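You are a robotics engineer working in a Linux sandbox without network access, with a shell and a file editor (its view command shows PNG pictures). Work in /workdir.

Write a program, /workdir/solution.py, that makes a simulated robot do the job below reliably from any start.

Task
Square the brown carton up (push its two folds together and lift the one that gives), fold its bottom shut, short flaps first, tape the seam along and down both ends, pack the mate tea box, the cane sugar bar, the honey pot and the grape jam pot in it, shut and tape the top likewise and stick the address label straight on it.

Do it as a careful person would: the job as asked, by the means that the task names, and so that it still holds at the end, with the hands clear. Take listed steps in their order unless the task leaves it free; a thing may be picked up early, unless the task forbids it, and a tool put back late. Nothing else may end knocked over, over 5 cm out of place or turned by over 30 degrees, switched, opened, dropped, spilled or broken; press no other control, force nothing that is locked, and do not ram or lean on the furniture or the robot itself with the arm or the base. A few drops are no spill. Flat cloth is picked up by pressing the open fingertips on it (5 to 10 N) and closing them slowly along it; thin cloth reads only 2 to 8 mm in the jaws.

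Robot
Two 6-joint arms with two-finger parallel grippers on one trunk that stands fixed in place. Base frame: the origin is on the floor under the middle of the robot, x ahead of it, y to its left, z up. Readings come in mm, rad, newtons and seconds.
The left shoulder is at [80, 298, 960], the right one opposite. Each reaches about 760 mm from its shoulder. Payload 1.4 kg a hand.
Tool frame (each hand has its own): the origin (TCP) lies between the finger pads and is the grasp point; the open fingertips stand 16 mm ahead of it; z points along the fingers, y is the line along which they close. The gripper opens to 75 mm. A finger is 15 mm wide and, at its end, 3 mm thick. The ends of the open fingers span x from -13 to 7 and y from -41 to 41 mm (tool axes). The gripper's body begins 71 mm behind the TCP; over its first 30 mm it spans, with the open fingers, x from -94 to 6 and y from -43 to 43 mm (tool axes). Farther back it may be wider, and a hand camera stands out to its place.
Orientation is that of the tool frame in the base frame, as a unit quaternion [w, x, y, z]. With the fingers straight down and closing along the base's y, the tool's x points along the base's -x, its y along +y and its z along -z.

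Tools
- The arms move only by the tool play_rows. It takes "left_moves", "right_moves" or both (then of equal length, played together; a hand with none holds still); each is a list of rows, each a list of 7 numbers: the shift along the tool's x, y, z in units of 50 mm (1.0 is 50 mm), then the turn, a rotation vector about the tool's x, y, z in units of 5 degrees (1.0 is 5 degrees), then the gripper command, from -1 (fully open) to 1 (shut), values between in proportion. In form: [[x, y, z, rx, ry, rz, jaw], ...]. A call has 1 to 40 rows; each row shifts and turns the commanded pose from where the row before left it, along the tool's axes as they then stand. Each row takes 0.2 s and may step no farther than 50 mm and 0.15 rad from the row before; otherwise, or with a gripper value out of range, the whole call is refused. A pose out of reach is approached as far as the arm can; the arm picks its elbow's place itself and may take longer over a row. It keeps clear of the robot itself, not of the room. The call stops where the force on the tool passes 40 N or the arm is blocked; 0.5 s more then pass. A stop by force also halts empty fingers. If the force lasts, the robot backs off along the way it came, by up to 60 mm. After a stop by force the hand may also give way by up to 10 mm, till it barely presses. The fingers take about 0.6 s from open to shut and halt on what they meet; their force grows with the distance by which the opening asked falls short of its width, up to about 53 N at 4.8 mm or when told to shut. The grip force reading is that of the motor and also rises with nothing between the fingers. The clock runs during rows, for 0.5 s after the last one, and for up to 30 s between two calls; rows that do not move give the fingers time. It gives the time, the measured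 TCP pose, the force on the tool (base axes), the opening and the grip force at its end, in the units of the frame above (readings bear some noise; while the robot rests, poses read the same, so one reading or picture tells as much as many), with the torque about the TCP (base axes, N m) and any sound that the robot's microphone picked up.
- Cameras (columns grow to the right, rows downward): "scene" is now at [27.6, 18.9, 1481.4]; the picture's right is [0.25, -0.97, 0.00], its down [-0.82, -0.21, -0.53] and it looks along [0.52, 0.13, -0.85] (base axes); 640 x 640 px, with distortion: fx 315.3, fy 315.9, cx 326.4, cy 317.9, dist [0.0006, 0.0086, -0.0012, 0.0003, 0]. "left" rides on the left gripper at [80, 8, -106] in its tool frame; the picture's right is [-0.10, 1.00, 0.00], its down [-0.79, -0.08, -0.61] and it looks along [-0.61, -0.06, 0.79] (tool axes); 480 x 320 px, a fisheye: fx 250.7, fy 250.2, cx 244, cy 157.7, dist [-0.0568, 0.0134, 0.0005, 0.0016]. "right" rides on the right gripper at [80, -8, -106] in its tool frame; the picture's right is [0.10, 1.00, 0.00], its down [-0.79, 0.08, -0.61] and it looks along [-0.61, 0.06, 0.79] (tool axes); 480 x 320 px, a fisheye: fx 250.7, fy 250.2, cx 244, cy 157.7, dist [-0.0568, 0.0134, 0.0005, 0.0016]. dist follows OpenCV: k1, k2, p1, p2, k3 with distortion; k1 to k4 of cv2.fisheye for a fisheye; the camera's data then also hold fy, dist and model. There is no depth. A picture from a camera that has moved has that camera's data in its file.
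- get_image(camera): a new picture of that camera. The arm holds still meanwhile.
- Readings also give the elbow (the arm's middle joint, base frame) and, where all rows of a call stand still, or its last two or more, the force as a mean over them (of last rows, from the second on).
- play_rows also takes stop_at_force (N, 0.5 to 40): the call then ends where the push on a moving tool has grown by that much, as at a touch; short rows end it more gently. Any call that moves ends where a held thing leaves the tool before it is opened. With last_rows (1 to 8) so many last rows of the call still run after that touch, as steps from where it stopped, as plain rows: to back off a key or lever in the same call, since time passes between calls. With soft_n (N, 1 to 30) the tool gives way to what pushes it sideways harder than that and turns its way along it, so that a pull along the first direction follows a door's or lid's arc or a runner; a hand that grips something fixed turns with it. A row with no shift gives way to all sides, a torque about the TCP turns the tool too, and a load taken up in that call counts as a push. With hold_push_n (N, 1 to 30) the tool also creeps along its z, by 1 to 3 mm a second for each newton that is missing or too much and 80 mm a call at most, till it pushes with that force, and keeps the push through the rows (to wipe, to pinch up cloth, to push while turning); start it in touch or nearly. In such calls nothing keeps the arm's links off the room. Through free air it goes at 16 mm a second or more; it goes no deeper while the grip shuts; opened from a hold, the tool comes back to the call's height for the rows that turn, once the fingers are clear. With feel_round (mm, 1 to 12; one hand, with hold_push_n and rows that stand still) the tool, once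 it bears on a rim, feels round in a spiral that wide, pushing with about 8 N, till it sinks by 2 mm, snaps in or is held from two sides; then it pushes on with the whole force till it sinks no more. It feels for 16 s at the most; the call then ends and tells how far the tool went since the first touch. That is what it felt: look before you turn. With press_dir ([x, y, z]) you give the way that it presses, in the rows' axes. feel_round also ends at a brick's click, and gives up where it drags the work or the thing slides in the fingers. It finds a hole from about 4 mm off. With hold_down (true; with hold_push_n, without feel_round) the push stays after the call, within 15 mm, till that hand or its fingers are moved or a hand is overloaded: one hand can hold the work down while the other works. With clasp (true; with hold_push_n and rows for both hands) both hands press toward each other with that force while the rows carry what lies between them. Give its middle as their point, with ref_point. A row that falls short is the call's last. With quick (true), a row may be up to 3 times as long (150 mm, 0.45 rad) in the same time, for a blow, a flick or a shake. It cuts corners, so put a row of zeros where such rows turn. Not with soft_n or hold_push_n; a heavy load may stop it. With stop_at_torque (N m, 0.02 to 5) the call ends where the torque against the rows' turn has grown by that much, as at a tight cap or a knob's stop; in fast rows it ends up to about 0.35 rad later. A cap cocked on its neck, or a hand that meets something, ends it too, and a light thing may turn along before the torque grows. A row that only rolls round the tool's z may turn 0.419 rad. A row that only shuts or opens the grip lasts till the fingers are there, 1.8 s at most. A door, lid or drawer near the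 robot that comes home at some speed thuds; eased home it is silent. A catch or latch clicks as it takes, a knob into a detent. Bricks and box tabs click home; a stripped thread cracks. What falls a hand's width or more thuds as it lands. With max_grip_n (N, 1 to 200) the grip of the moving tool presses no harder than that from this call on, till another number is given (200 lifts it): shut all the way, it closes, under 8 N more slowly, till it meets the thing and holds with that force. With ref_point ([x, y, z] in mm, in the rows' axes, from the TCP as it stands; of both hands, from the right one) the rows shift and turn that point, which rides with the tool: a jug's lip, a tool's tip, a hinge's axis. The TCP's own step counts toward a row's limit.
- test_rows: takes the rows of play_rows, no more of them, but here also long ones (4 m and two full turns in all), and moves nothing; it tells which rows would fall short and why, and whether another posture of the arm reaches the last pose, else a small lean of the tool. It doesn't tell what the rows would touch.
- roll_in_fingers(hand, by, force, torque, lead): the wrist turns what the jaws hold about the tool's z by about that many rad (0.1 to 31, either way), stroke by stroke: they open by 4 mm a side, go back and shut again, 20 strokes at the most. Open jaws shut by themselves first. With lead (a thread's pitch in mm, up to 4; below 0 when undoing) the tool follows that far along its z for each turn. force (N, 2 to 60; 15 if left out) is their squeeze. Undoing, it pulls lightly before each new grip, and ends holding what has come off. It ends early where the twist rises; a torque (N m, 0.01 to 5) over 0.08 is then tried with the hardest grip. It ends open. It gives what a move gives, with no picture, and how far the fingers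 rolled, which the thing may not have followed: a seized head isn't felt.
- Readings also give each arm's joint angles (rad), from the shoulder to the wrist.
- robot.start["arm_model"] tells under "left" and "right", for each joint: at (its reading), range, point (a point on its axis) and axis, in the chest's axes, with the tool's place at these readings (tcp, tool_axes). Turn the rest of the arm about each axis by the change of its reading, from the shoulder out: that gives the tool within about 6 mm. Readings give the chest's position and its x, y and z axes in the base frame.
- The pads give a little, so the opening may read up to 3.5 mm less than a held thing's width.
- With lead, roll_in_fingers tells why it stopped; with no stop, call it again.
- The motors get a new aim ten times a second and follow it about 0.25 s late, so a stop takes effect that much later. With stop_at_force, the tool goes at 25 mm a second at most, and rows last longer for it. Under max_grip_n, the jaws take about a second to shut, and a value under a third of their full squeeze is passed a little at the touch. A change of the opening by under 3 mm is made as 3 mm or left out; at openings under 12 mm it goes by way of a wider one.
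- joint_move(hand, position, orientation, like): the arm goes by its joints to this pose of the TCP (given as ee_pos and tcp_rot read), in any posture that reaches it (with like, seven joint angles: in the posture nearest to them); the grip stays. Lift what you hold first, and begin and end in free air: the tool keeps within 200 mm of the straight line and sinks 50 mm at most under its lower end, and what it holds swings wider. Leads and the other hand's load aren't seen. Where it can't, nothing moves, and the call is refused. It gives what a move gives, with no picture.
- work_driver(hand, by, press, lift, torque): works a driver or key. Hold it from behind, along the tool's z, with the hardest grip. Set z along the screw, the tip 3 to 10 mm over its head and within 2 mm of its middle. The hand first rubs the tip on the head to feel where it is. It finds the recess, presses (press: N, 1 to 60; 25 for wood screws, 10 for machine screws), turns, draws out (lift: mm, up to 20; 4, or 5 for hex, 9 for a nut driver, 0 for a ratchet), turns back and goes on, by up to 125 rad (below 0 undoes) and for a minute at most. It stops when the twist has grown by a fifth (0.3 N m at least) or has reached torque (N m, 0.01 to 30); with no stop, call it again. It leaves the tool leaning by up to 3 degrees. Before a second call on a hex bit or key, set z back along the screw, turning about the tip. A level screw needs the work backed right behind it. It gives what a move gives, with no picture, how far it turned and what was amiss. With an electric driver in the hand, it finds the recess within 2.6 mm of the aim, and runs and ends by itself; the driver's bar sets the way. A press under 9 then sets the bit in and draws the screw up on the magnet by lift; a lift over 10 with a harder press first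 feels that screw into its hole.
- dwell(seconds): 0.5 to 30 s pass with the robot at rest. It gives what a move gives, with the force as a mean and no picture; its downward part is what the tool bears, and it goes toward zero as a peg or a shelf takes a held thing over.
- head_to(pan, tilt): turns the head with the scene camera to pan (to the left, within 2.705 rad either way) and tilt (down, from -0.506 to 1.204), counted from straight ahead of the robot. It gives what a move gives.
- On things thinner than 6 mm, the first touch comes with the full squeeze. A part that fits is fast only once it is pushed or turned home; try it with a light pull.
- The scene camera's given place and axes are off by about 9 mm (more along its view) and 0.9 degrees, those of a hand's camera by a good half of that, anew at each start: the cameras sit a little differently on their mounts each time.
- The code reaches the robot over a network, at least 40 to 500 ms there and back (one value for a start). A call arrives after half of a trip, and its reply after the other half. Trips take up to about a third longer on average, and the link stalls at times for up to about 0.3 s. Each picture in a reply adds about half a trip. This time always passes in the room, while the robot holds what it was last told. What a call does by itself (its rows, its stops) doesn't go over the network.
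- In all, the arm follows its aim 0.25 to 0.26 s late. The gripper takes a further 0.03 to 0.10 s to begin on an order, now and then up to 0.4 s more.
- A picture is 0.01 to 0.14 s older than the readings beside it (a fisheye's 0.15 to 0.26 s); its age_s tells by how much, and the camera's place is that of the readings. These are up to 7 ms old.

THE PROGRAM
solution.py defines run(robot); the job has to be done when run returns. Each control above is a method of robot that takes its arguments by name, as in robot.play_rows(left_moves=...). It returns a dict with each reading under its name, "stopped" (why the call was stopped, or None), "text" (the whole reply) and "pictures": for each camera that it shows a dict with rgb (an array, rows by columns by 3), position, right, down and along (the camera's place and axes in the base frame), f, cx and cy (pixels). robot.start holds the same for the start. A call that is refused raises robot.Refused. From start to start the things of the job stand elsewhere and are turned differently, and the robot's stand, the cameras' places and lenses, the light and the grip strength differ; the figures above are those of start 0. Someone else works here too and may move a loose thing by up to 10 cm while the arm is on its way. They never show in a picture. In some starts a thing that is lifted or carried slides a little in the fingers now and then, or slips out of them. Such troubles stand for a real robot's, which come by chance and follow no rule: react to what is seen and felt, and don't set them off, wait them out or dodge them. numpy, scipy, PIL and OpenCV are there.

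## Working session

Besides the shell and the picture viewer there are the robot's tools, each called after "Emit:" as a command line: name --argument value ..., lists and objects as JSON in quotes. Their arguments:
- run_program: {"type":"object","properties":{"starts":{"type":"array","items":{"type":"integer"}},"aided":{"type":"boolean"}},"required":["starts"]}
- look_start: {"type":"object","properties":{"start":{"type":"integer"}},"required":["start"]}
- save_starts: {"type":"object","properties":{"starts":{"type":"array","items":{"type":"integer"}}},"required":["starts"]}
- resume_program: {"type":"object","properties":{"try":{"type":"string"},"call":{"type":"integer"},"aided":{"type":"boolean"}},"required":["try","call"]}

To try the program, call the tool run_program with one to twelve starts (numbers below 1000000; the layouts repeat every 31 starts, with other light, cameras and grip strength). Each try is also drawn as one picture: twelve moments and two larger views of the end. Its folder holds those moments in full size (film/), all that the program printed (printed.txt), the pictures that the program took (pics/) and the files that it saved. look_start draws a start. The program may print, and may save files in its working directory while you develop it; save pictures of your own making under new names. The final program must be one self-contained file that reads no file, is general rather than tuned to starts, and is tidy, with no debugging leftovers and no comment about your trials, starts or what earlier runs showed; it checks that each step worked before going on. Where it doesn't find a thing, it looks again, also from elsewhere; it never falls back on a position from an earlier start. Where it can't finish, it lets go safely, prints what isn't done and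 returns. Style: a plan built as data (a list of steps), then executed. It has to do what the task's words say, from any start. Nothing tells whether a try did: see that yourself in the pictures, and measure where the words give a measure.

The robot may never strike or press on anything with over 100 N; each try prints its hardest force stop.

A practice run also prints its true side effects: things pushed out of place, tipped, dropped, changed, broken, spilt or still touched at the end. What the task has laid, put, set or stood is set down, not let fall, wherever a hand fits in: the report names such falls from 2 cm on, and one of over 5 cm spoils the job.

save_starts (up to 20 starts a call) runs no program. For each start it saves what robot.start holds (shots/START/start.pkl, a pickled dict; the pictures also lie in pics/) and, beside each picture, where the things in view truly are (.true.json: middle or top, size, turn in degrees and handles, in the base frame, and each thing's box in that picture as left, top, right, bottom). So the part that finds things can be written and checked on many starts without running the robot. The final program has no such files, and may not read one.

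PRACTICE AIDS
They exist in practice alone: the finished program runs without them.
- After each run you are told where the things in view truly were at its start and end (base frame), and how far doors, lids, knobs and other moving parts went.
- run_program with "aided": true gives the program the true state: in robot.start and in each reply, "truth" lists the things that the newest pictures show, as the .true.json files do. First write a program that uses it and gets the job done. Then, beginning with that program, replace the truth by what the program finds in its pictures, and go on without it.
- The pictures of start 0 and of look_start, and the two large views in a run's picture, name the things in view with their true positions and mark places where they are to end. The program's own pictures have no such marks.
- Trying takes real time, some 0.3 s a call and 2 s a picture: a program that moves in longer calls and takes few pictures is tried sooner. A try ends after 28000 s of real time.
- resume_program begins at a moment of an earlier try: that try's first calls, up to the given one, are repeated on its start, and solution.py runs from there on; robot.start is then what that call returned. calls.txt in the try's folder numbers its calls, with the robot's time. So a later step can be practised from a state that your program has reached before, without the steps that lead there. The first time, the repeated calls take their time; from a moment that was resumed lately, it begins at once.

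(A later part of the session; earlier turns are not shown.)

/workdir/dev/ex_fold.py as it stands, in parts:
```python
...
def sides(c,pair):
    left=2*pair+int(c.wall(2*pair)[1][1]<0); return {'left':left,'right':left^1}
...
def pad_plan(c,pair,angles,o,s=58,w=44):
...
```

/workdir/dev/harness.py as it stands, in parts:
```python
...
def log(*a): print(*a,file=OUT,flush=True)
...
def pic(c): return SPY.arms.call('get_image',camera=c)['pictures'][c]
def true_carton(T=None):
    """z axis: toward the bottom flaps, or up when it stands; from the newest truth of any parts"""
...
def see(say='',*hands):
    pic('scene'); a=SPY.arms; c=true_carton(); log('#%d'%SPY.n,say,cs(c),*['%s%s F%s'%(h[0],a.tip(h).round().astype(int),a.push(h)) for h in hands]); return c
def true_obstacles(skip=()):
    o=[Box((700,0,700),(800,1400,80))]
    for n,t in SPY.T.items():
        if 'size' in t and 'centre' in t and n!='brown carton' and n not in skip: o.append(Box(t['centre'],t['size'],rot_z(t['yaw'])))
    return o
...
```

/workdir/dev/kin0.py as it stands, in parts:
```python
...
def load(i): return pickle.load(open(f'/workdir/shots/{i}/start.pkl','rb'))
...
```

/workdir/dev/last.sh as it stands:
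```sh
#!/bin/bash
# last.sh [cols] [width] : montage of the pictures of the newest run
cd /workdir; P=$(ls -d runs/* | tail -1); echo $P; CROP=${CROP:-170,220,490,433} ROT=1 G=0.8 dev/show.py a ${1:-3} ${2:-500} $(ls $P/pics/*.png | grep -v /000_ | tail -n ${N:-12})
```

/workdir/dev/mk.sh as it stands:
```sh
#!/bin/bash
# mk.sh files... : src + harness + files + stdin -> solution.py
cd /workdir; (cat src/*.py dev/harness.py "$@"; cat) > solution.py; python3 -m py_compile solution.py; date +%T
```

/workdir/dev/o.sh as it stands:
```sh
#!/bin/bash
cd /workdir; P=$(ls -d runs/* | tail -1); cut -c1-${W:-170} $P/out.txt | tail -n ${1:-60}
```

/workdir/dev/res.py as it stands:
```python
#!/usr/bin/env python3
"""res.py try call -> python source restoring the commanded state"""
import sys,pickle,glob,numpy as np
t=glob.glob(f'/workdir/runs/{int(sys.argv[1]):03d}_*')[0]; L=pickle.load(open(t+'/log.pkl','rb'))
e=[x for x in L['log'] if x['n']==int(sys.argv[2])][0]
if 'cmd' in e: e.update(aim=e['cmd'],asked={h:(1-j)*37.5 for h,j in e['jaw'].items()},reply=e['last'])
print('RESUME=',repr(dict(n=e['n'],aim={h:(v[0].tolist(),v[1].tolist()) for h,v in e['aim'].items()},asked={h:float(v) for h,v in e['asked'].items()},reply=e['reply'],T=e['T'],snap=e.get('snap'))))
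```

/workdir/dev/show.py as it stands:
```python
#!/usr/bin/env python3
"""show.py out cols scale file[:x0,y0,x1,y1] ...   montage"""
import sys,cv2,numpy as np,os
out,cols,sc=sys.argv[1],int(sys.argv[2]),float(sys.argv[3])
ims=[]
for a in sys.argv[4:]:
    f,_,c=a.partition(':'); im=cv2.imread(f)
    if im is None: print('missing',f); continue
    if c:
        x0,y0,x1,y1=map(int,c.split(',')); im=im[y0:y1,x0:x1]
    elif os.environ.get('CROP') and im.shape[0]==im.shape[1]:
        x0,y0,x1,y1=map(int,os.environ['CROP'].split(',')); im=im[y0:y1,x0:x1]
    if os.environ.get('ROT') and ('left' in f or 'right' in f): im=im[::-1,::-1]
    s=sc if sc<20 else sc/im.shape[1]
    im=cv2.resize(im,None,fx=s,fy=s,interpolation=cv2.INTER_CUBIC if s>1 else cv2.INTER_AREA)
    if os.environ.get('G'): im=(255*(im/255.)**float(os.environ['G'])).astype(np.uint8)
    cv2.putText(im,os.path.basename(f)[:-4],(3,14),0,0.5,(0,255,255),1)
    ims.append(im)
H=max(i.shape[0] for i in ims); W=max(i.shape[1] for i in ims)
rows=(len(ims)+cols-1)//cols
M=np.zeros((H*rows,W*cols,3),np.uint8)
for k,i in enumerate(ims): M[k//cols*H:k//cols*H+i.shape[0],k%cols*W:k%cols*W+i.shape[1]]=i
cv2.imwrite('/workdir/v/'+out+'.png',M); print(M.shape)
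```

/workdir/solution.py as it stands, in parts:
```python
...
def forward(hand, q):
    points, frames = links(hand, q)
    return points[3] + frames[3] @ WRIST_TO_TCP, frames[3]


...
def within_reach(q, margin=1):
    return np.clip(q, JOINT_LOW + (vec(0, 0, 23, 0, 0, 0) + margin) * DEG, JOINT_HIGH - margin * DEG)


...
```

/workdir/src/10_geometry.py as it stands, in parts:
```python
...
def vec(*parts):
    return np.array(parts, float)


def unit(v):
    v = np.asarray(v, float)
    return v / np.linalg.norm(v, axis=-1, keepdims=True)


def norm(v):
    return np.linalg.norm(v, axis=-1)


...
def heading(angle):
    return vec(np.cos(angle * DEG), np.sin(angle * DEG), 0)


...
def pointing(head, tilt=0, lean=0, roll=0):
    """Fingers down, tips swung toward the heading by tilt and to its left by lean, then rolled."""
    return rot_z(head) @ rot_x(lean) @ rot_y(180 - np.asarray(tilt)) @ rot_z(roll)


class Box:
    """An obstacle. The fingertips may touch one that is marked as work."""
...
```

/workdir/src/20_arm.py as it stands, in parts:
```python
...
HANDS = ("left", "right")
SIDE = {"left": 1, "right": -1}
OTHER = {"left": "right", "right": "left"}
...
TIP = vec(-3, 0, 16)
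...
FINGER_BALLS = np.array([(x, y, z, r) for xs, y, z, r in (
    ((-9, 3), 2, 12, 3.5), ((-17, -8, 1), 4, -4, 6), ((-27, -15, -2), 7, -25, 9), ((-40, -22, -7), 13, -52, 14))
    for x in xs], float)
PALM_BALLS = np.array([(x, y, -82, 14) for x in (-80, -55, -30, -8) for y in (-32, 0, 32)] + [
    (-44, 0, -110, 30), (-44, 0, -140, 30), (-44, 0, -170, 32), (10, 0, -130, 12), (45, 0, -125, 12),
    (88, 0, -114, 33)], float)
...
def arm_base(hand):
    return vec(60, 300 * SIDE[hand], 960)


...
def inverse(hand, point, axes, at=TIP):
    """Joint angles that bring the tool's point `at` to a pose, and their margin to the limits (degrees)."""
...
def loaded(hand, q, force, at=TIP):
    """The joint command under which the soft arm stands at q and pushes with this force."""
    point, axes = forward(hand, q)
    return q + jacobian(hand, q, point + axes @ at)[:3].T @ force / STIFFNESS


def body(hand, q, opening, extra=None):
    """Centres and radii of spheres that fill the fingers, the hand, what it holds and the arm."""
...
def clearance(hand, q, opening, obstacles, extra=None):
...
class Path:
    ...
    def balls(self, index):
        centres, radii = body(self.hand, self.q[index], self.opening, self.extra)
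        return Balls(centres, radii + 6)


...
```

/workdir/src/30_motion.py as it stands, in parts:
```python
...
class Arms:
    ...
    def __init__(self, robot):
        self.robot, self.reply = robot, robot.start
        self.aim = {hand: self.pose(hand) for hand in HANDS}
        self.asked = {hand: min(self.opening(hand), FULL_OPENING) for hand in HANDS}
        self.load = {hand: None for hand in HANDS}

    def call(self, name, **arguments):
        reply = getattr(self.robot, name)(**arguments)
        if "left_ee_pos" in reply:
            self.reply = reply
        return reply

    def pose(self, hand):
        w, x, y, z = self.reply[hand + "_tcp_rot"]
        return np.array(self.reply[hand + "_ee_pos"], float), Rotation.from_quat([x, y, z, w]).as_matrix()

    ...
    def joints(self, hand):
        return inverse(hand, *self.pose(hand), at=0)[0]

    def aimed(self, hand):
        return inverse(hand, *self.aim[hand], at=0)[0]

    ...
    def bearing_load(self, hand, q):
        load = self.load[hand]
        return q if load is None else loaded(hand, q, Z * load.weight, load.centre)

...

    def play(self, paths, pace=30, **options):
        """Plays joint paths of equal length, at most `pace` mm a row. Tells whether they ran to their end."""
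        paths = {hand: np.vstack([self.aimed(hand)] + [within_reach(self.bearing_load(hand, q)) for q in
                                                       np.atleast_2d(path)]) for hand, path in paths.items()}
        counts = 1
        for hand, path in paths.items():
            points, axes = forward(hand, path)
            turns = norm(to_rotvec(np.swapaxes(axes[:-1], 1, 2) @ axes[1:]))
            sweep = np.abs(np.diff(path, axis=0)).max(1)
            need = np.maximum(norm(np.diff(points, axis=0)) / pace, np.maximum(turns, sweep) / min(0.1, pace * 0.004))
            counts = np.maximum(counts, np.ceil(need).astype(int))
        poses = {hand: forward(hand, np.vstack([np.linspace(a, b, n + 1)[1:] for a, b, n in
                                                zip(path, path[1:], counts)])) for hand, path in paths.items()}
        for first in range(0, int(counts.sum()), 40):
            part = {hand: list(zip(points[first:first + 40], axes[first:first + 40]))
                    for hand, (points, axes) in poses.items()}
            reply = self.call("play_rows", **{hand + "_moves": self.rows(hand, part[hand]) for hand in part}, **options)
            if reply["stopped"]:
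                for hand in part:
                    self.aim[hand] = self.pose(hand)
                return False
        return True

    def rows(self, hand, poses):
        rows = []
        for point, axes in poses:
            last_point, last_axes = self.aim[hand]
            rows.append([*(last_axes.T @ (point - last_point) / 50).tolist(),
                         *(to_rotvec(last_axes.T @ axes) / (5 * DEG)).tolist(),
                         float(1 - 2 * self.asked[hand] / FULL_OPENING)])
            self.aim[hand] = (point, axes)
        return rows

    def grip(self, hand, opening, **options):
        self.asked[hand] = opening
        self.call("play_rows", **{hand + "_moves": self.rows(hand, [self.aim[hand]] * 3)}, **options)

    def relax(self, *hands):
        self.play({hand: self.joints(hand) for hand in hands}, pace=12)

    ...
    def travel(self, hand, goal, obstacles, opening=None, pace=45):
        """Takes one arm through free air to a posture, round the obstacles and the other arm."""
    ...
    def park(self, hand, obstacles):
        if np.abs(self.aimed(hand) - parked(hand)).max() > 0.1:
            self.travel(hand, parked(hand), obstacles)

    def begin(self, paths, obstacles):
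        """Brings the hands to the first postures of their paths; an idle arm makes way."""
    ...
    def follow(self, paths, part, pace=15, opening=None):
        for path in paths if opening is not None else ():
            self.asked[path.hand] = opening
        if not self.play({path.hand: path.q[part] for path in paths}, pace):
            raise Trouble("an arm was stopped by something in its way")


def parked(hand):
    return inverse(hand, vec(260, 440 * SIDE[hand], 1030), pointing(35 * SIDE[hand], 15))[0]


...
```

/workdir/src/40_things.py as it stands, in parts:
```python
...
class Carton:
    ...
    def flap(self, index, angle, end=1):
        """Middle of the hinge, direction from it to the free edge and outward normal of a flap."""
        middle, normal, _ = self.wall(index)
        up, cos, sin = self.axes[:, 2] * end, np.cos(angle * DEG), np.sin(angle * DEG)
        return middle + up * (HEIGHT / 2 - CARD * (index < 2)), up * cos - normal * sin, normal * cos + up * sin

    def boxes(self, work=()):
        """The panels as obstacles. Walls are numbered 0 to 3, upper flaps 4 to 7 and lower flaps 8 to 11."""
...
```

```bash
cd /workdir; W=190 dev/o.sh;  N=8 CROP=200,220,470,440 dev/last.sh 4 340
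```

```text
left strain 0.7 [[0, 30, 150], [15, 30, 150], [15, 30, 150]]
right strain 0.1 [[45, 0, 60], [45, 0, 60], [45, 0, 60]]
#146 fold 15 C[444 -19 866] yaw -50 up [ 0  0 57] corner 89 U[75 78  7  9] L[0 0 1 1] l[503  27 970] F[-1.8 -2.4 -1.2] r[393 -65 969] F[ 2.8  2.4 -1.1]
#148 fold 30 C[447 -18 867] yaw -51 up [ 0  0 57] corner 90 U[76 78 11 10] L[0 0 1 1] l[502  25 968] F[-3.1 -3.9 -3.1] r[392 -63 950] F[ 3.9  3.3 -1.3]
#150 fold 45 C[452 -17 866] yaw -53 up [ 0  0 57] corner 90 U[76 78 12  9] L[0 0 2 0] l[507  23 968] F[-3.9 -5.6 -5. ] r[392 -61 936] F[ 6.1  5.4 -3.9]
#152 fold 60 C[453 -17 866] yaw -53 up [ 0  0 57] corner 90 U[76 78 12  4] L[0 0 2 0] l[511  19 960] F[-5.  -5.7 -5.4] r[389 -61 916] F[ 6.6  5.6 -3.8]
#154 fold 75 C[456 -16 866] yaw -53 up [ 0  0 57] corner 90 U[76 79 12  4] L[ 0  0  4 -2] l[517  19 951] F[-5.5 -6.  -6.2] r[391 -59 913] F[ 8.5  8.4 -8.8]
#156 fold 90 C[461 -12 866] yaw -53 up [ 0  0 57] corner 90 U[76 79 13  3] L[ 0  0  9 -8] l[525  22 946] F[-5.3 -7.  -7.1] r[397 -55 911] F[  9.7  10.3 -12.7]
runs/036_start5
(554, 1360, 3)
```

View /workdir/v/a.png

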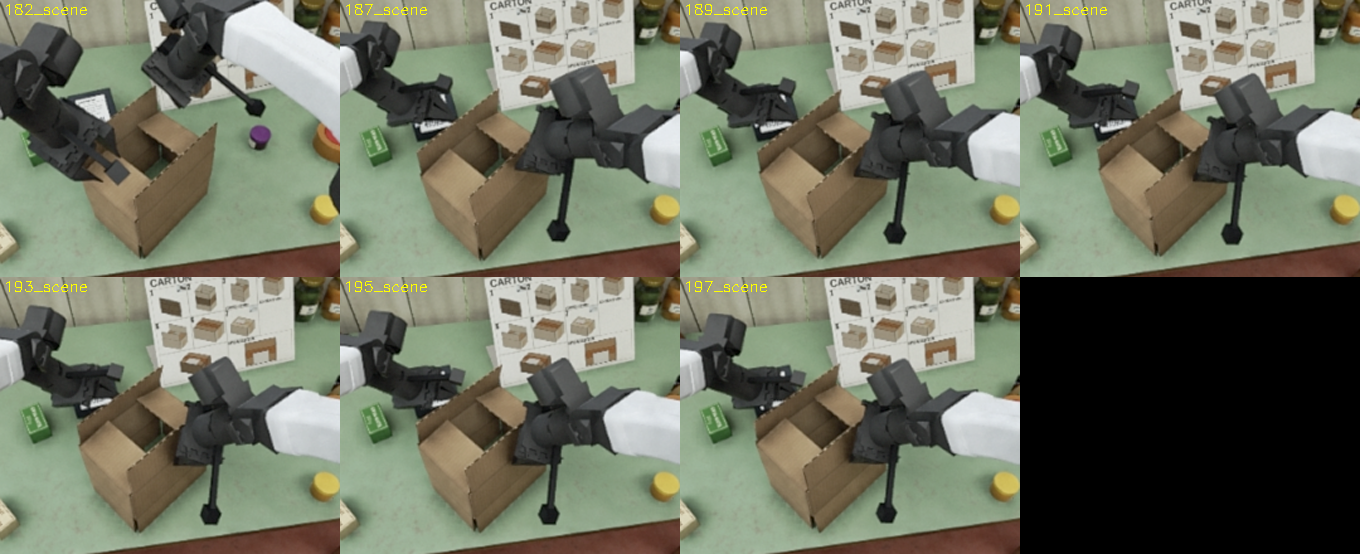

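```bash
cd /workdir; dev/mk.sh dev/_r.py dev/ex_fold.py <<'EOF'
def main(a):
    o=true_obstacles(); c=true_carton(); ks=sides(c,1)
    A=[(0,25),(0,4),(12,0)]
    P=pad_plan(c,1,[(0,40),(0,10),(12,0)],o,62,24); a.begin(P,o+c.boxes())
    a.follow(P,[1,2],10)
    for f in (3,6,9,12,16):
        a.play({p.hand:loaded(p.hand,p.q[2],-c.flap(ks[p.hand],5)[2]*f) for p in P},pace=8); cc=see('f %d'%f,*HANDS)
        if max(cc.upper[2:])>30: break
EOF
time python3 dev/fake.py 5 | cut -c1-300 | head -12
```

```text
06:09:48
left strain 0.5 [[-10, 30, 270], [0, 30, 270]]
right strain 0.0 [[20, 0, 270], [10, 0, 270]]

real	0m2.650s
user	0m2.589s
sys	0m0.140s
```

Emit:
resume_program --try "035_start5" --call 141 --aided true

```text
start 5: the program ran to its end; ended at 330 s after 14 calls; force stops 0; side effects: farm carton back bottom is still touched; farm carton front bottom is still touched; picture: runs/037_start5/film.png
truly, at the start (base frame, mm): brown carton middle [423.0, -1.0, 742.0], turned -76.0 degrees; mate tea box middle [645.0, 262.0, 761.0], turned -159.0 degrees; brown carton inside top [380.0, -11.0, 818.0], turned -76.0 degrees; cane sugar bar middle [397.0, 318.0, 758.0], turned 39.0 degrees; honey pot middle [362.0, -393.0, 763.0], turned 47.0 degrees; grape jam pot middle [581.0, -316.0, 763.0], turned 133.0 degrees; address label middle [689.0, 104.0, 815.0], turned -81.0 degrees; red tape gun middle [504.0, -516.0, 769.0], turned 2.0 degrees; brown carton right bottom flap middle [385.0, -201.0, 744.0], turned to -0.0 degrees (shut 90.0, open 0.0); brown carton back bottom flap middle [373.0, -167.0, 751.0], turned to 0.0 degrees (shut 90.0, open 0.0); brown carton right wall middle [468.0, -180.0, 744.0], turned to 2.0 degrees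 (shut 90.0, open 0.0)
truly, at the end (base frame, mm): brown carton middle [394.0, -67.0, 867.0], turned -47.0 degrees; mate tea box middle [645.0, 262.0, 761.0], turned -159.0 degrees; brown carton inside top [449.0, -14.0, 911.0], turned -47.0 degrees; cane sugar bar middle [397.0, 318.0, 758.0], turned 39.0 degrees; honey pot middle [362.0, -393.0, 763.0], turned 47.0 degrees; grape jam pot middle [581.0, -316.0, 763.0], turned 133.0 degrees; address label middle [689.0, 104.0, 815.0], turned -81.0 degrees; brown carton back bottom flap middle [507.0, 34.0, 955.0], turned to 2.4 degrees (shut 90.0, open 0.0); brown carton front bottom flap middle [395.0, -66.0, 956.0], turned to 3.6 degrees (shut 90.0, open 0.0); brown carton left bottom flap middle [399.0, 37.0, 921.0], turned to 78.6 degrees (shut 90.0, open 0.0); brown carton back wall middle [508.0, 35.0, 867.0], turned to 92.0 degrees (shut 90.0, open 0.0); brown carton right bottom flap middle [503.0, -70.0, 923.0], turned to 75.2 degrees (shut 90.0, open 0.0); brown carton left wall middle [374.0, 65.0, 867.0], turned to 88.0 degrees (shut 90.0, open 0.0); brown carton right wall middle [528.0, -97.0, 867.0], turned to 88.0 degrees (shut 90.0, open 0.0); brown carton back top flap middle [508.0, 34.0, 778.0], turned to 0.9 degrees (shut 90.0, open 0.0); brown carton front top flap middle [394.0, -67.0, 778.0], turned to 0.5 degrees (shut 90.0, open 0.0)
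truly, parts that move: brown carton right bottom flap turns from 90 (shut) to 0 (open) degrees: -0 at the start, -0 to 75.3 on the way, 75.2 at the end; brown carton back bottom flap turns from 90 (shut) to 0 (open) degrees: 0 at the start, -1.5 to 2.4 on the way, 2.4 at the end; brown carton right wall turns from 90 (shut) to 0 (open) degrees: 2 at the start, 2 to 91 on the way, 88 at the end; brown carton left bottom flap turns from 90 (shut) to 0 (open) degrees: 78.6 at the start, 78.6 to 78.6 on the way, 78.6 at the end; brown carton front bottom flap turns from 90 (shut) to 0 (open) degrees: 1.2 at the start, 1.2 to 4.1 on the way, 3.6 at the end; brown carton left wall turns from 90 (shut) to 0 (open) degrees: 91 at the start, 87.7 to 91 on the way, 88 at the end; brown carton back wall turns from 90 (shut) to 0 (open) degrees: 89 at the start, 89 to 92.3 on the way, 92 at the end; brown carton right top flap turns from 90 (shut) to 0 (open) degrees: -0 at the start, -0 to -0 on the way, -0 at the end
```

```bash
cd /workdir; W=190 dev/o.sh
```

```text
left strain 0.5 [[-10, 30, 270], [0, 30, 270]]
right strain 0.0 [[20, 0, 270], [10, 0, 270]]
#146 STOP stopped in row 2 (left hand): the arm was blocked (hand on something outside); the commanded pose is now the measured one
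#147 f 3 C[449 -18 866] yaw -48 up [ 0  0 57] corner 88 U[75 79  1  1] L[0 0 1 0] l[501  24 973] F[0. 0. 0.] r[392 -65 982] F[0. 0. 0.]
#148 STOP stopped in row 3 (left hand): the arm was blocked (hand on something outside); the commanded pose is now the measured one
#149 f 6 C[450 -18 866] yaw -47 up [ 0  0 57] corner 88 U[75 79  1  1] L[0 0 1 0] l[501  25 973] F[0. 0. 0.] r[392 -66 981] F[0. 0. 0.]
#151 f 9 C[450 -17 867] yaw -47 up [ 0  0 57] corner 88 U[75 79  2  3] L[0 0 1 0] l[498  23 973] F[-8.1 -6.9  0.5] r[397 -62 981] F[ 8.2  6.6 -2.1]
#152 STOP stopped in row 2 (left hand): the arm was blocked (hand on something outside); the commanded pose is now the measured one
#153 f 12 C[450 -17 866] yaw -47 up [ 0  0 57] corner 88 U[75 79  1  1] L[0 0 1 0] l[501  26 973] F[0. 0. 0.] r[393 -66 981] F[0. 0. 0.]
#155 f 16 C[451 -16 867] yaw -46 up [ 0  0 57] corner 88 U[75 79  2  4] L[0 0 1 0] l[499  25 972] F[-13.6 -11.5   0.1] r[398 -61 982] F[13.3 10.8 -2.7]
```

```bash
cd /workdir; N=2 CROP=200,220,470,440 dev/last.sh 2 600
```

```text
runs/037_start5
(489, 1200, 3)
```

View /workdir/v/a.png

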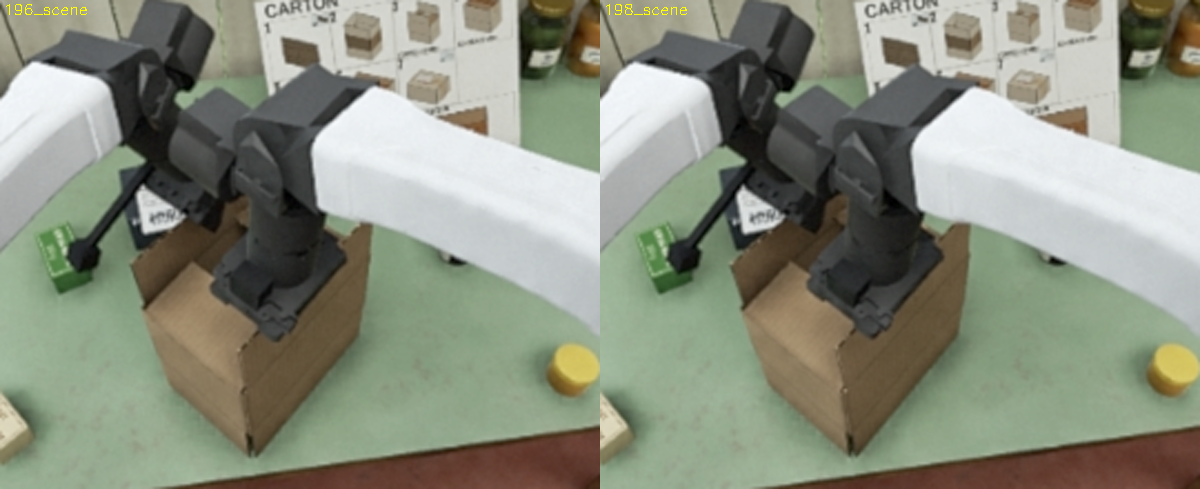

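```bash
cd /workdir; dev/res.py 37 155 > dev/_r.py; dev/mk.sh dev/_r.py dev/ex_fold.py <<'EOF'
def main(a):
    r=a.call('dwell',seconds=.5); log(r['text'][:1200])
    log('gap now',clearance('left',a.joints('left'),24,[a.balls('right')]),'aimed',clearance('left',a.aimed('left'),24,[a.balls('right',a.aimed('right'))]))
    a.relax(*HANDS); n=heading(42)
    rows={h+'_moves':[[*(a.aim[h][1].T@(-n*SIDE[h]*4)/50),0,0,0,.3]]*10 for h in HANDS}
    r=a.call('test_rows',**rows); log({k:v for k,v in r.items() if k!='truth'})
EOF
```

```text
06:11:29
```

Emit:
resume_program --try "037_start5" --call 155 --aided true

```text
start 5: the program ran to its end; ended at 334 s after 3 calls; force stops 0; side effects: farm carton back bottom is still touched; farm carton front bottom is still touched; picture: runs/038_start5/film.png
truly, at the start (base frame, mm): brown carton middle [423.0, -1.0, 742.0], turned -76.0 degrees; mate tea box middle [645.0, 262.0, 761.0], turned -159.0 degrees; brown carton inside top [380.0, -11.0, 818.0], turned -76.0 degrees; cane sugar bar middle [397.0, 318.0, 758.0], turned 39.0 degrees; honey pot middle [362.0, -393.0, 763.0], turned 47.0 degrees; grape jam pot middle [581.0, -316.0, 763.0], turned 133.0 degrees; address label middle [689.0, 104.0, 815.0], turned -81.0 degrees; red tape gun middle [504.0, -516.0, 769.0], turned 2.0 degrees; brown carton right bottom flap middle [385.0, -201.0, 744.0], turned to -0.0 degrees (shut 90.0, open 0.0); brown carton back bottom flap middle [373.0, -167.0, 751.0], turned to 0.0 degrees (shut 90.0, open 0.0); brown carton right wall middle [468.0, -180.0, 744.0], turned to 2.0 degrees (shut 90.0, open 0.0)
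truly, at the end (base frame, mm): brown carton middle [399.0, -60.0, 866.0], turned -47.0 degrees; mate tea box middle [645.0, 262.0, 761.0], turned -159.0 degrees; brown carton inside top [453.0, -9.0, 915.0], turned -47.0 degrees; cane sugar bar middle [397.0, 318.0, 758.0], turned 39.0 degrees; honey pot middle [362.0, -393.0, 763.0], turned 47.0 degrees; grape jam pot middle [581.0, -316.0, 763.0], turned 133.0 degrees; address label middle [689.0, 104.0, 815.0], turned -81.0 degrees; brown carton back bottom flap middle [518.0, 39.0, 963.0], turned to -8.4 degrees (shut 90.0, open 0.0); brown carton front bottom flap middle [391.0, -67.0, 954.0], turned to -10.2 degrees (shut 90.0, open 0.0); brown carton back wall middle [517.0, 39.0, 874.0], turned to 93.7 degrees (shut 90.0, open 0.0); brown carton left bottom flap middle [403.0, 40.0, 924.0], turned to 78.6 degrees (shut 90.0, open 0.0); brown carton right bottom flap middle [509.0, -66.0, 927.0], turned to 75.2 degrees (shut 90.0, open 0.0); brown carton left wall middle [381.0, 71.0, 870.0], turned to 86.3 degrees (shut 90.0, open 0.0); brown carton right wall middle [535.0, -92.0, 870.0], turned to 86.3 degrees (shut 90.0, open 0.0); brown carton back top flap middle [520.0, 41.0, 786.0], turned to 0.9 degrees (shut 90.0, open 0.0); brown carton front top flap middle [403.0, -56.0, 778.0], turned to 0.4 degrees (shut 90.0, open 0.0)
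truly, parts that move: brown carton right bottom flap turns from 90 (shut) to 0 (open) degrees: -0 at the start, -0 to 75.3 on the way, 75.2 at the end; brown carton back bottom flap turns from 90 (shut) to 0 (open) degrees: 0 at the start, -8.4 to 2.4 on the way, -8.4 at the end; brown carton right wall turns from 90 (shut) to 0 (open) degrees: 2 at the start, 2 to 91 on the way, 86.3 at the end; brown carton left bottom flap turns from 90 (shut) to 0 (open) degrees: 78.6 at the start, 78.6 to 78.6 on the way, 78.6 at the end; brown carton front bottom flap turns from 90 (shut) to 0 (open) degrees: 1.2 at the start, -10.2 to 4.1 on the way, -10.2 at the end; brown carton left wall turns from 90 (shut) to 0 (open) degrees: 91 at the start, 86.3 to 91 on the way, 86.3 at the end; brown carton back wall turns from 90 (shut) to 0 (open) degrees: 89 at the start, 89 to 93.7 on the way, 93.7 at the end; brown carton right top flap turns from 90 (shut) to 0 (open) degrees: -0 at the start, -0 to -0 on the way, -0 at the end
```

```bash
cd /workdir; W=2500 dev/o.sh
```

```text
time_s: 331.1
left_ee_pos: [491.7, 32.6, 985.2]
left_tcp_rot: [0.234, 0.41, 0.877, -0.092]
left_ft_force: [0.2, 2.5, -2.0]
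left_mean force: [-0.17, 1.83, -1.26]
left_torque: [0.02, -0.02, -0.03]
left_gripper_width: 24.0
left_grasp_force: 1.3
left_joint angles: [0.538, 0.667, 0.0, 0.946, 1.035, 1.436, -0.304]
left_elbow: [218.0, 206.0, 1167.1]
right_ee_pos: [398.1, -64.6, 997.5]
right_tcp_rot: [-0.067, 0.9, -0.43, 0.034]
right_ft_force: [-1.0, -0.8, -0.6]
right_mean force: [-1.62, -1.32, -0.3]
right_torque: [-0.02, 0.01, -0.02]
right_gripper_width: 24.0
right_grasp_force: 0.7
right_joint angles: [0.719, 0.41, 0.0, 1.272, 1.311, 1.581, -1.532]
right_elbow: [153.9, -218.2, 1202.1]
chest position: [-0.1, 0.1, 960.0]
chest axes: [[1.0, 0.0, 0.0], [0.0, 1.0, 0.0], [0.0, 0.0, 1.0]]
head pan, tilt: [-0.122, 0.859]
stops so far: 3
gap now 32.439383674239096 aimed -40.31970873160003
{'stopped': None, 'text': 'right hand would fall short: row 7 (row 7: joint 4 at its end (1 is at the shoulder); short by 5.0 mm and 0.0 rad; no clear posture reaches the last pose from here; it does with the tool turned by [0.157, -0.209, 0.0] rad about the base axes)', 'right hand would fall short': 'row 7 (row 7: joint 4 at its end (1 is at the shoulder); short by 5.0 mm and 0.0 rad; no clear posture reaches the last pose from here; it does with the tool turned by [0.157, -0.209, 0.0] rad about the base axes)', 'pictures': {}}
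```

```bash
cd /workdir; cat > dev/lib.py <<'EOF'
import glob,pickle,numpy as np
np.set_printoptions(precision=1,suppress=True,linewidth=170)
exec(''.join(open(f).read() for f in sorted(glob.glob('/workdir/src/*.py'))))
def LOG(n): return pickle.load(open(glob.glob('/workdir/runs/%03d_*'%n)[0]+'/log.pkl','rb'))
def Q(r,h): return np.delete(r[h+'_joint angles'],2)
EOF
cat > /tmp/a.py <<'EOF'
exec(open('/workdir/dev/lib.py').read())
for n in (30,35,36,37,38):
  for e in LOG(n)['log']:
    if e['name']!='play_rows': continue
    r=e['reply']; q={h:Q(r,h) for h in HANDS}; qa={h:inverse(h,*e['aim'][h],at=0)[0] for h in HANDS}
    def gap(q):
        (c1,r1),(c2,r2)=[body(h,q[h],r[h+'_gripper_width']) for h in HANDS]; d=norm(c1[:,None]-c2[None])-r1[:,None]-r2[None]; i,j=np.unravel_index(d.argmin(),d.shape); return '%.0f(%d,%d)'%(d.min(),i,j)
    if float(gap(qa).split('(')[0])<70: print(n,e['n'],gap(q),gap(qa),*[np.array(r[h+'_ft_force']) for h in HANDS],[int(norm(np.array(r[h+'_ee_pos'])-e['aim'][h][0])) for h in HANDS],(r['stopped'] or '')[30:80])
print(len(FINGER_BALLS)*2,len(PALM_BALLS))
EOF
python3 /tmp/a.py
```

```text
30 103 318(47,1) 68(22,24) [-4.6  2.6 -4.2] [ 0.8 -0.5 -0.5] [1, 3] 
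30 104 196(46,3) 27(31,40) [-1.9  1.1 -0.5] [-1.1 -1.8  0.3] [2, 1] 
30 105 193(46,3) 28(31,40) [ 0.9 -0.7  0.9] [-1.6  2.7 15.7] [3, 34] 
30 106 203(47,39) 28(31,40) [0.9 0.1 0.7] [-1.1  1.9 13.7] [3, 34] 
30 108 202(47,39) 18(31,40) [ 3.  -0.5  0.2] [-3.8  3.7 13.5] [4, 35] 
30 110 202(45,3) 18(31,40) [-5.8  2.3 -4.2] [-0.8 -0.6 -0.1] [1, 3] 
30 112 191(45,3) -16(23,40) [ 0.6 -1.2 -0.5] [-0.4 -0.6 -0.1] [113, 3] 
30 124 486(47,39) 63(22,39) [-1.5  0.5 -0.6] [-4.1 -0.4  0. ] [2, 1] 
35 121 320(46,2) 24(21,16) [-4.   4.4  2.6] [-3.6 -6.4 -2. ] [21, 25] 
35 123 333(47,2) 17(21,16) [ 4.4 -0.9  4.8] [-1.9 -3.4  3.2] [8, 21] 
35 125 377(47,2) 25(21,18) [-1.1  0.4  6.1] [-1.4 -0.3  3.5] [21, 13] 
35 127 386(47,2) 33(17,16) [ 2.  -2.8  4. ] [-0.3  0.   4.1] [20, 13] 
35 129 348(47,2) 33(17,16) [ 0.7 -0.7  4.4] [2.4 1.5 3.8] [18, 9] 
35 131 355(47,2) 40(17,16) [-0.3  1.6  2.4] [-0.3  0.4  2.6] [19, 14] 
35 133 385(47,2) 33(17,16) [-0.1  0.7  0. ] [-4.5 -0.3 -1.1] [12, 7] 
35 135 371(47,2) 23(3,0) [-2.1  0.5  0.3] [-5.3 -2.1 -1.3] [2, 2] 
35 137 305(46,0) 3(21,16) [-1.3  2.9 -1.7] [-4.2 -1.6 -2.2] [1, 3] 
36 147 294(47,0) 67(39,30) [1.4 5.1 0.7] [-5.7 -3.7  0.1] [31, 26] 
36 149 291(47,0) 49(39,30) [6.3 5.2 5. ] [-7.8 -5.8  1. ] [47, 32] 
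36 151 290(47,0) 38(39,30) [9.9 5.3 5.5] [-7.  -4.4  1.8] [58, 38] 
36 153 289(47,0) 34(39,30) [9.3 4.5 5.9] [-10.1  -5.8   7.9] [67, 31] 
36 155 289(47,0) 35(39,30) [10.3  6.9  8.8] [-12.8 -10.4  13. ] [76, 24] 
37 144 252(47,3) 67(41,40) [-2.9  2.6 -1.8] [0.8 0.1 0.7] [3, 1] 
37 145 222(47,3) 20(36,40) [ 3.8 -0.8  0.6] [-5.  -3.  -0.3] [13, 10] 
37 146 222(47,3) 7(25,31) [-1.3  0.3 -0.2] [-0.3  0.5 -0.2] [35, 34] the arm was blocked (hand on something outside); t
37 148 223(47,3) -18(31,17) [-0.8  0.4  0.9] [-0.4 -0.9 -0.7] [55, 56] the arm was blocked (hand on something outside); t
37 150 223(47,3) -22(34,28) [2.  0.9 0.6] [-5.6 -4.  -3.1] [72, 70] 
37 152 223(47,3) -29(34,28) [-0.1  0.6 -0.7] [-0.8  0.8 -0.3] [95, 94] the arm was blocked (hand on something outside); t
37 154 222(47,3) -40(41,40) [-4.   3.9 -3.1] [0.9 2.  0.9] [118, 114] 
38 157 224(47,3) 32(36,40) [-7.7 -1.5 -3.3] [4.3 2.7 0.8] [40, 34] 
22 18
```

```bash
cd /workdir; sed -n '/def project/,$p' dev/kin.py; cat dev/show.py; cat > /tmp/a.py <<'EOF'
exec(open('/workdir/dev/lib.py').read())
L=LOG(37)['log']
for e in L:
    if e['n'] in(146,150,154): print({k:v for k,v in e['reply'].items() if not any(w in k for w in('ee_pos','rot','torque','elbow','chest','gr'))})
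print([ (k,type(v)) for k,v in L[-1]['pictures']['scene'].items()])
EOF
python3 /tmp/a.py
```

```text
def project(pic,P):
    P=np.atleast_2d(np.asarray(P,float))-pic['position']
    x,y,z=P@pic['right'],P@pic['down'],P@pic['along']; k=pic['dist']
    if pic['model']=='fisheye':
        r=np.hypot(x,y)+1e-9; t=np.arctan2(r,z); t2=t*t
        s=t*(1+t2*(k[0]+t2*(k[1]+t2*(k[2]+t2*k[3]))))/r; a,b=x*s,y*s
    else:
        x,y=x/z,y/z; r2=x*x+y*y; s=1+r2*(k[0]+r2*(k[1]+r2*k[4]))
        a=x*s+2*k[2]*x*y+k[3]*(r2+2*x*x); b=y*s+k[2]*(r2+2*y*y)+2*k[3]*x*y
    return np.column_stack([pic['f']*a+pic['cx'],pic['fy']*b+pic['cy']])
def rays(pic,uv):
    uv=np.atleast_2d(np.asarray(uv,float)); k=pic['dist']
    a,b=(uv[:,0]-pic['cx'])/pic['f'],(uv[:,1]-pic['cy'])/pic['fy']
    if pic['model']=='fisheye':
        r=np.hypot(a,b)+1e-9; t=r.copy()
        for _ in range(12): t2=t*t; t=r/(1+t2*(k[0]+t2*(k[1]+t2*(k[2]+t2*k[3]))))
        d=np.column_stack([a/r*np.sin(t),b/r*np.sin(t),np.cos(t)])
    else:
        x,y=a.copy(),b.copy()
        for _ in range(10):
            r2=x*x+y*y; s=1+r2*(k[0]+r2*(k[1]+r2*k[4]))
            x,y=(a-2*k[2]*x*y-k[3]*(r2+2*x*x))/s,(b-k[2]*(r2+2*y*y)-2*k[3]*x*y)/s
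        d=np.column_stack([x,y,np.ones_like(x)]); d/=np.linalg.norm(d,axis=1)[:,None]
    return d@np.array([pic['right'],pic['down'],pic['along']])
def on_plane(pic,uv,z):
    d=rays(pic,uv); return pic['position']+d*((z-pic['position'][2])/d[:,2])[:,None]
#!/usr/bin/env python3
"""show.py out cols scale file[:x0,y0,x1,y1] ...   montage"""
import sys,cv2,numpy as np,os
out,cols,sc=sys.argv[1],int(sys.argv[2]),float(sys.argv[3])
ims=[]
for a in sys.argv[4:]:
    f,_,c=a.partition(':'); im=cv2.imread(f)
    if im is None: print('missing',f); continue
    if c:
        x0,y0,x1,y1=map(int,c.split(',')); im=im[y0:y1,x0:x1]
    elif os.environ.get('CROP') and im.shape[0]==im.shape[1]:
        x0,y0,x1,y1=map(int,os.environ['CROP'].split(',')); im=im[y0:y1,x0:x1]
    if os.environ.get('ROT') and ('left' in f or 'right' in f): im=im[::-1,::-1]
    s=sc if sc<20 else sc/im.shape[1]
    im=cv2.resize(im,None,fx=s,fy=s,interpolation=cv2.INTER_CUBIC if s>1 else cv2.INTER_AREA)
    if os.environ.get('G'): im=(255*(im/255.)**float(os.environ['G'])).astype(np.uint8)
    cv2.putText(im,os.path.basename(f)[:-4],(3,14),0,0.5,(0,255,255),1)
    ims.append(im)
H=max(i.shape[0] for i in ims); W=max(i.shape[1] for i in ims)
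rows=(len(ims)+cols-1)//cols
M=np.zeros((H*rows,W*cols,3),np.uint8)
for k,i in enumerate(ims): M[k//cols*H:k//cols*H+i.shape[0],k%cols*W:k%cols*W+i.shape[1]]=i
cv2.imwrite('/workdir/v/'+out+'.png',M); print(M.shape)
{'stopped': 'stopped in row 2 (left hand): the arm was blocked (hand on something outside); the commanded pose is now the measured one', 'time_s': 321.5, 'left_ft_force': [-1.3, 0.3, -0.2], 'left_joint angles': [0.536, 0.667, 0.0, 0.948, 1.026, 1.436, -0.307], 'right_ft_force': [-0.3, 0.5, -0.2], 'right_joint angles': [0.721, 0.408, 0.0, 1.269, 1.342, 1.581, -1.534], "left joints allow a turn about the tool's z of": [0.175, -2.443], "right joints allow a turn about the tool's z of": [0.175, -0.349], 'head pan, tilt': [-0.122, 0.859], 'stops so far': 1, 'stopped in row 2 (left hand)': 'the arm was blocked (hand on something outside); the commanded pose is now the measured one'}
{'stopped': None, 'time_s': 325.6, 'left_ft_force': [2.0, 0.9, 0.6], 'left_joint angles': [0.538, 0.668, 0.0, 0.941, 1.037, 1.433, -0.304], 'left hand out of reach, approached as far as the arm can': 'row 2 (row 2: the arm would meet the other arm; short by 7.0 mm and 0.017 rad)', 'right_ft_force': [-5.6, -4.0, -3.1], 'right_joint angles': [0.717, 0.41, 0.0, 1.269, 1.319, 1.58, -1.534], "left joints allow a turn about the tool's z of": [0.0, -2.443], "right joints allow a turn about the tool's z of": [0.0, -0.349], 'head pan, tilt': [-0.122, 0.859], 'stops so far': 2}
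{'stopped': None, 'time_s': 329.3, 'left_ft_force': [-4.0, 3.9, -3.1], 'left_joint angles': [0.536, 0.667, 0.0, 0.948, 1.033, 1.436, -0.304], 'left hand out of reach, approached as far as the arm can': 'row 2 (row 2: the arm would meet the other arm; short by 7.0 mm and 0.017 rad)', 'right_ft_force': [0.9, 2.0, 0.9], 'right_joint angles': [0.719, 0.408, 0.0, 1.272, 1.311, 1.58, -1.532], "left joints allow a turn about the tool's z of": [0.0, -2.443], "right joints allow a turn about the tool's z of": [0.0, -0.349], 'head pan, tilt': [-0.122, 0.859], 'stops so far': 3}
[('position', <class 'numpy.ndarray'>), ('right', <class 'numpy.ndarray'>), ('down', <class 'numpy.ndarray'>), ('along', <class 'numpy.ndarray'>), ('f', <class 'float'>), ('cx', <class 'float'>), ('cy', <class 'float'>), ('fy', <class 'float'>), ('dist', <class 'numpy.ndarray'>), ('model', <class 'str'>), ('age_s', <class 'float'>), ('rgb', <class 'numpy.ndarray'>)]
```

```bash
cd /workdir; dev/mk.sh <<'EOF'
import re
def main(a):
    rng=np.random.default_rng(1); o=true_obstacles()+[Box((500,0,790),(900,1400,160))]; D=[]
    def sample(h,centre,spread):
        while True:
            p=centre+rng.uniform(-1,1,3)*spread; R=pointing(rng.uniform(-180,180),rng.uniform(0,70),0,rng.uniform(0,360)); q,m=inverse(h,p,R)
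            if m>8: return p,R,q
    for i in range(14):
        h=HANDS[i%2]; g=OTHER[h]; a.park(g,o); w=(0,75)[i//2%2]
        while True:
            p,R,q=sample(h,vec(440,0,960),vec(70,70,40))
            if clearance(h,q,w,o)>25: break
        a.travel(h,q,o,w); a.call('dwell',seconds=.5); B=a.balls(h); n=0
        if i<4: pic('scene')
        while n<45:
            p2,R2,q2=sample(g,p,vec(90,90,70)); wg=(0,75)[n%2]
            if clearance(g,q2,wg,[B])>0: continue
            d=unit(unit(arm_base(g)-p2)+rng.normal(0,.6,3)); P=p2+d*np.linspace(240,0,39)[:,None]; Qs,m=inverse(g,P,np.tile(R2,(39,1,1)))
            gap=clearance(g,Qs,wg,[B])
            if m.min()<4 or gap[0]<80: continue
            keep=a.aim[g],a.asked[g]; a.asked[g]=wg; rows=a.rows(g,[(x-R2@TIP,R2) for x in P]); a.aim[g],a.asked[g]=keep
            r=a.call('test_rows',**{g+'_moves':rows}); n+=1
            D.append(dict(h=h,q=a.joints(h),qa=a.aimed(h),w=w,wg=wg,Qs=Qs,gap=gap,text=r['text'][:200]))
    pickle.dump(D,open('probe.pkl','wb'))
    for d in D[:6]: log(d['text'])
EOF
```

```text
06:13:50
```

Emit:
run_program --starts '[5]' --aided true

```text
start 5: the program ran to its end; ended at 221 s after 390 calls; force stops 0; side effects: none; picture: runs/039_start5/film.png
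truly, at the start (base frame, mm): brown carton middle [423.0, -1.0, 742.0], turned -76.0 degrees; mate tea box middle [645.0, 262.0, 761.0], turned -159.0 degrees; brown carton inside top [380.0, -11.0, 818.0], turned -76.0 degrees; cane sugar bar middle [397.0, 318.0, 758.0], turned 39.0 degrees; honey pot middle [362.0, -393.0, 763.0], turned 47.0 degrees; grape jam pot middle [581.0, -316.0, 763.0], turned 133.0 degrees; address label middle [689.0, 104.0, 815.0], turned -81.0 degrees; red tape gun middle [504.0, -516.0, 769.0], turned 2.0 degrees; brown carton right bottom flap middle [385.0, -201.0, 744.0], turned to -0.0 degrees (shut 90.0, open 0.0); brown carton back bottom flap middle [373.0, -167.0, 751.0], turned to 0.0 degrees (shut 90.0, open 0.0); brown carton right wall middle [468.0, -180.0, 744.0], turned to 2.0 degrees (shut 90.0, open 0.0)
truly, at the end (base frame, mm): brown carton middle [423.0, -1.0, 742.0], turned -76.0 degrees; mate tea box middle [645.0, 262.0, 761.0], turned -159.0 degrees; brown carton inside top [380.0, -11.0, 818.0], turned -76.0 degrees; cane sugar bar middle [397.0, 318.0, 758.0], turned 39.0 degrees; honey pot middle [362.0, -393.0, 763.0], turned 47.0 degrees; grape jam pot middle [581.0, -316.0, 763.0], turned 133.0 degrees; address label middle [689.0, 104.0, 815.0], turned -81.0 degrees; red tape gun middle [504.0, -516.0, 769.0], turned 2.0 degrees; brown carton right bottom flap middle [385.0, -201.0, 744.0], turned to -0.0 degrees (shut 90.0, open 0.0); brown carton back bottom flap middle [373.0, -167.0, 751.0], turned to 0.0 degrees (shut 90.0, open 0.0)
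truly, parts that move: brown carton right bottom flap turns from 90 (shut) to 0 (open) degrees: -0 at the start, -0 to -0 on the way, -0 at the end; brown carton back bottom flap turns from 90 (shut) to 0 (open) degrees: 0 at the start, 0 to 0 on the way, 0 at the end; brown carton right wall turns from 90 (shut) to 0 (open) degrees: 2 at the start, 2 to 2 on the way, 2 at the end; brown carton left wall turns from 90 (shut) to 0 (open) degrees: 2 at the start, 2 to 2 on the way, 2 at the end; brown carton left bottom flap turns from 90 (shut) to 0 (open) degrees: 0 at the start, 0 to 0 on the way, 0 at the end; brown carton front bottom flap turns from 90 (shut) to 0 (open) degrees: 0 at the start, 0 to 0 on the way, 0 at the end; brown carton left top flap turns from 90 (shut) to 0 (open) degrees: 0 at the start, 0 to 0 on the way, 0 at the end; brown carton front top flap turns from 90 (shut) to 0 (open) degrees: 0 at the start, 0 to 0 on the way, 0 at the end
CRASH
```

```bash
cd /workdir; W=250 dev/o.sh; cat > /tmp/a.py <<'EOF'
exec(open('/workdir/dev/lib.py').read())
import re,collections
D=pickle.load(open(glob.glob('/workdir/runs/039*')[0]+'/probe.pkl','rb'))
C=collections.Counter(); G=collections.defaultdict(list)
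for d in D:
    m=re.search(r'\(row (\d+): ([^;]*); short by ([\d.]+)',d['text'])
    if not m: C['ok']+=1; G['ok'].append(d['gap'].min()); continue
    k=int(m[1])-1; C[m[2],k==0]+=1
    if 'other arm' in m[2] and k:
        (c1,r1),(c2,r2)=body(d['h'],d['q'],d['w']),body(OTHER[d['h']],d['Qs'][k],d['wg']); x=norm(c1[:,None]-c2[None])-r1[:,None]-r2[None]; i,j=np.unravel_index(x.argmin(),x.shape)
        nm=lambda i:'fing' if i<22 else 'palm' if i<34 else 'barrel' if i<37 else 'stalk' if i<39 else 'cam' if i<40 else 'motor' if i<41 else 'arm'
        G[tuple(sorted((nm(i),nm(j))))].append(x.min())
print(C)
for k,v in G.items(): print(k,len(v),np.percentile(v,[0,25,50,75,100]))
EOF
python3 /tmp/a.py
```

```text
5); B=a.balls(h); n=0
    ~~~~~~~~^^^^^^^^^
  File "solution.py", line 406, in travel
    if not self.play({hand: route(hand, self.joints(hand), goal, widest, obstacles, self.extra(hand))}, pace):
           ~~~~~~~~~^^^^^^^^^^^^^^^^^^^^^^^^^^^^^^^^^^^^^^^^^^^^^^^^^^^^^^^^^^^^^^^^^^^^^^^^^^^^^^^^^^^^^^^^^
  File "solution.py", line 371, in play
    reply = self.call("play_rows", **{hand + "_moves": self.rows(hand, part[hand]) for hand in part}, **options)
  File "solution.py", line 315, in call
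    reply = getattr(self.robot, name)(**arguments)
  File "solution.py", line 536, in f
    r=getattr(s.r,name)(**kw); s.n+=1; s.note(r); a=s.arms
           ~~~~~~~~~~~~^^
Refused: row 13 steps farther than a row can; nothing moved
Traceback (most recent call last):
  File "/tmp/a.py", line 3, in <module>
    D=pickle.load(open(glob.glob('/workdir/runs/039*')[0]+'/probe.pkl','rb'))
                  ~~~~^^^^^^^^^^^^^^^^^^^^^^^^^^^^^^^^^^^^^^^^^^^^^^^^^^^^^^
FileNotFoundError: [Errno 2] No such file or directory: '/workdir/runs/039_start5/probe.pkl'
```

```bash
cd /workdir; python3 - <<'EOF'
s=open('src/30_motion.py').read()
a=s.index('    def play('); b=s.index('    def rows(')
s=s[:a]+'''    def play(self, paths, pace=30, **options):
        """Plays joint paths of equal length, at most `pace` mm a row. Tells whether they ran to their end."""
        paths = {hand: np.vstack([self.aimed(hand)] + [within_reach(self.bearing_load(hand, q)) for q in
                                                       np.atleast_2d(path)]) for hand, path in paths.items()}
        counts = np.max([rows_needed(hand, path, pace) for hand, path in paths.items()], axis=0)
        poses = {hand: list(zip(*forward(hand, np.vstack([np.linspace(a, b, n + 1)[1:] for a, b, n in
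                                                          zip(path, path[1:], counts)]))))
                 for hand, path in paths.items()}
        for first in range(0, counts.sum(), 40):
            part = {hand: poses[hand][first:first + 40] for hand in poses}
            reply = self.call("play_rows", **{hand + "_moves": self.rows(hand, part[hand]) for hand in part}, **options)
            short = any(hand + " hand out of reach, approached as far as the arm can" in reply for hand in part)
            if reply["stopped"] or short:
                for hand in part:
                    self.aim[hand] = self.pose(hand)
                    self.adrift[hand] |= short and not reply["stopped"]
                return False
        return True

    def anchor(self, hand):
        """After rows that fell short the robot's aim is unknown; a joint move in free air sets it anew."""
        self.aim[hand], self.adrift[hand] = self.pose(hand), False
        self.call("joint_move", hand=hand, position=list(self.reply[hand + "_ee_pos"]),
                  orientation=list(self.reply[hand + "_tcp_rot"]), like=list(self.reply[hand + "_joint angles"]))

'''+s[b:]
s=s.replace("        self.load = {hand: None for hand in HANDS}\n","        self.load = {hand: None for hand in HANDS}\n        self.adrift = {hand: False for hand in HANDS}\n")
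s=s.replace("            self.asked[hand] = opening\n        obstacles = obstacles + [self.balls","            self.asked[hand] = opening\n        if self.adrift[hand]:\n            self.anchor(hand)\n        obstacles = obstacles + [self.balls")
s=s.replace("def parked(hand):",'''def rows_needed(hand, path, pace):
    points, axes = forward(hand, np.linspace(path[:-1], path[1:], 9))
    shift = 8 * norm(np.diff(points, axis=0)).max(0)
    turn = 8 * norm(np.diff(axes, axis=0).reshape(8, -1, 9)).max(0) / np.sqrt(2)
    sweep = np.abs(np.diff(path, axis=0)).max(1)
    return np.ceil(np.maximum(shift / pace, np.maximum(turn, sweep) / min(0.12, pace * 0.004)) + 1e-6).astype(int)


def parked(hand):''')
open('src/30_motion.py','w').write(s)
s=open('dev/harness.py').read()
s=s.replace("            return r\n        return f","            for k in r:\n                if 'out of reach' in k: log('#%d SHORT'%s.n,k[:5],r[k][:120])\n            return r\n        return f")
open('dev/harness.py','w').write(s)
s=open('solution.py').read(); open('/tmp/main.py','w').write(s[s.index('import re\ndef main'):])
EOF
dev/mk.sh < /tmp/main.py
```

```text
06:18:56
```

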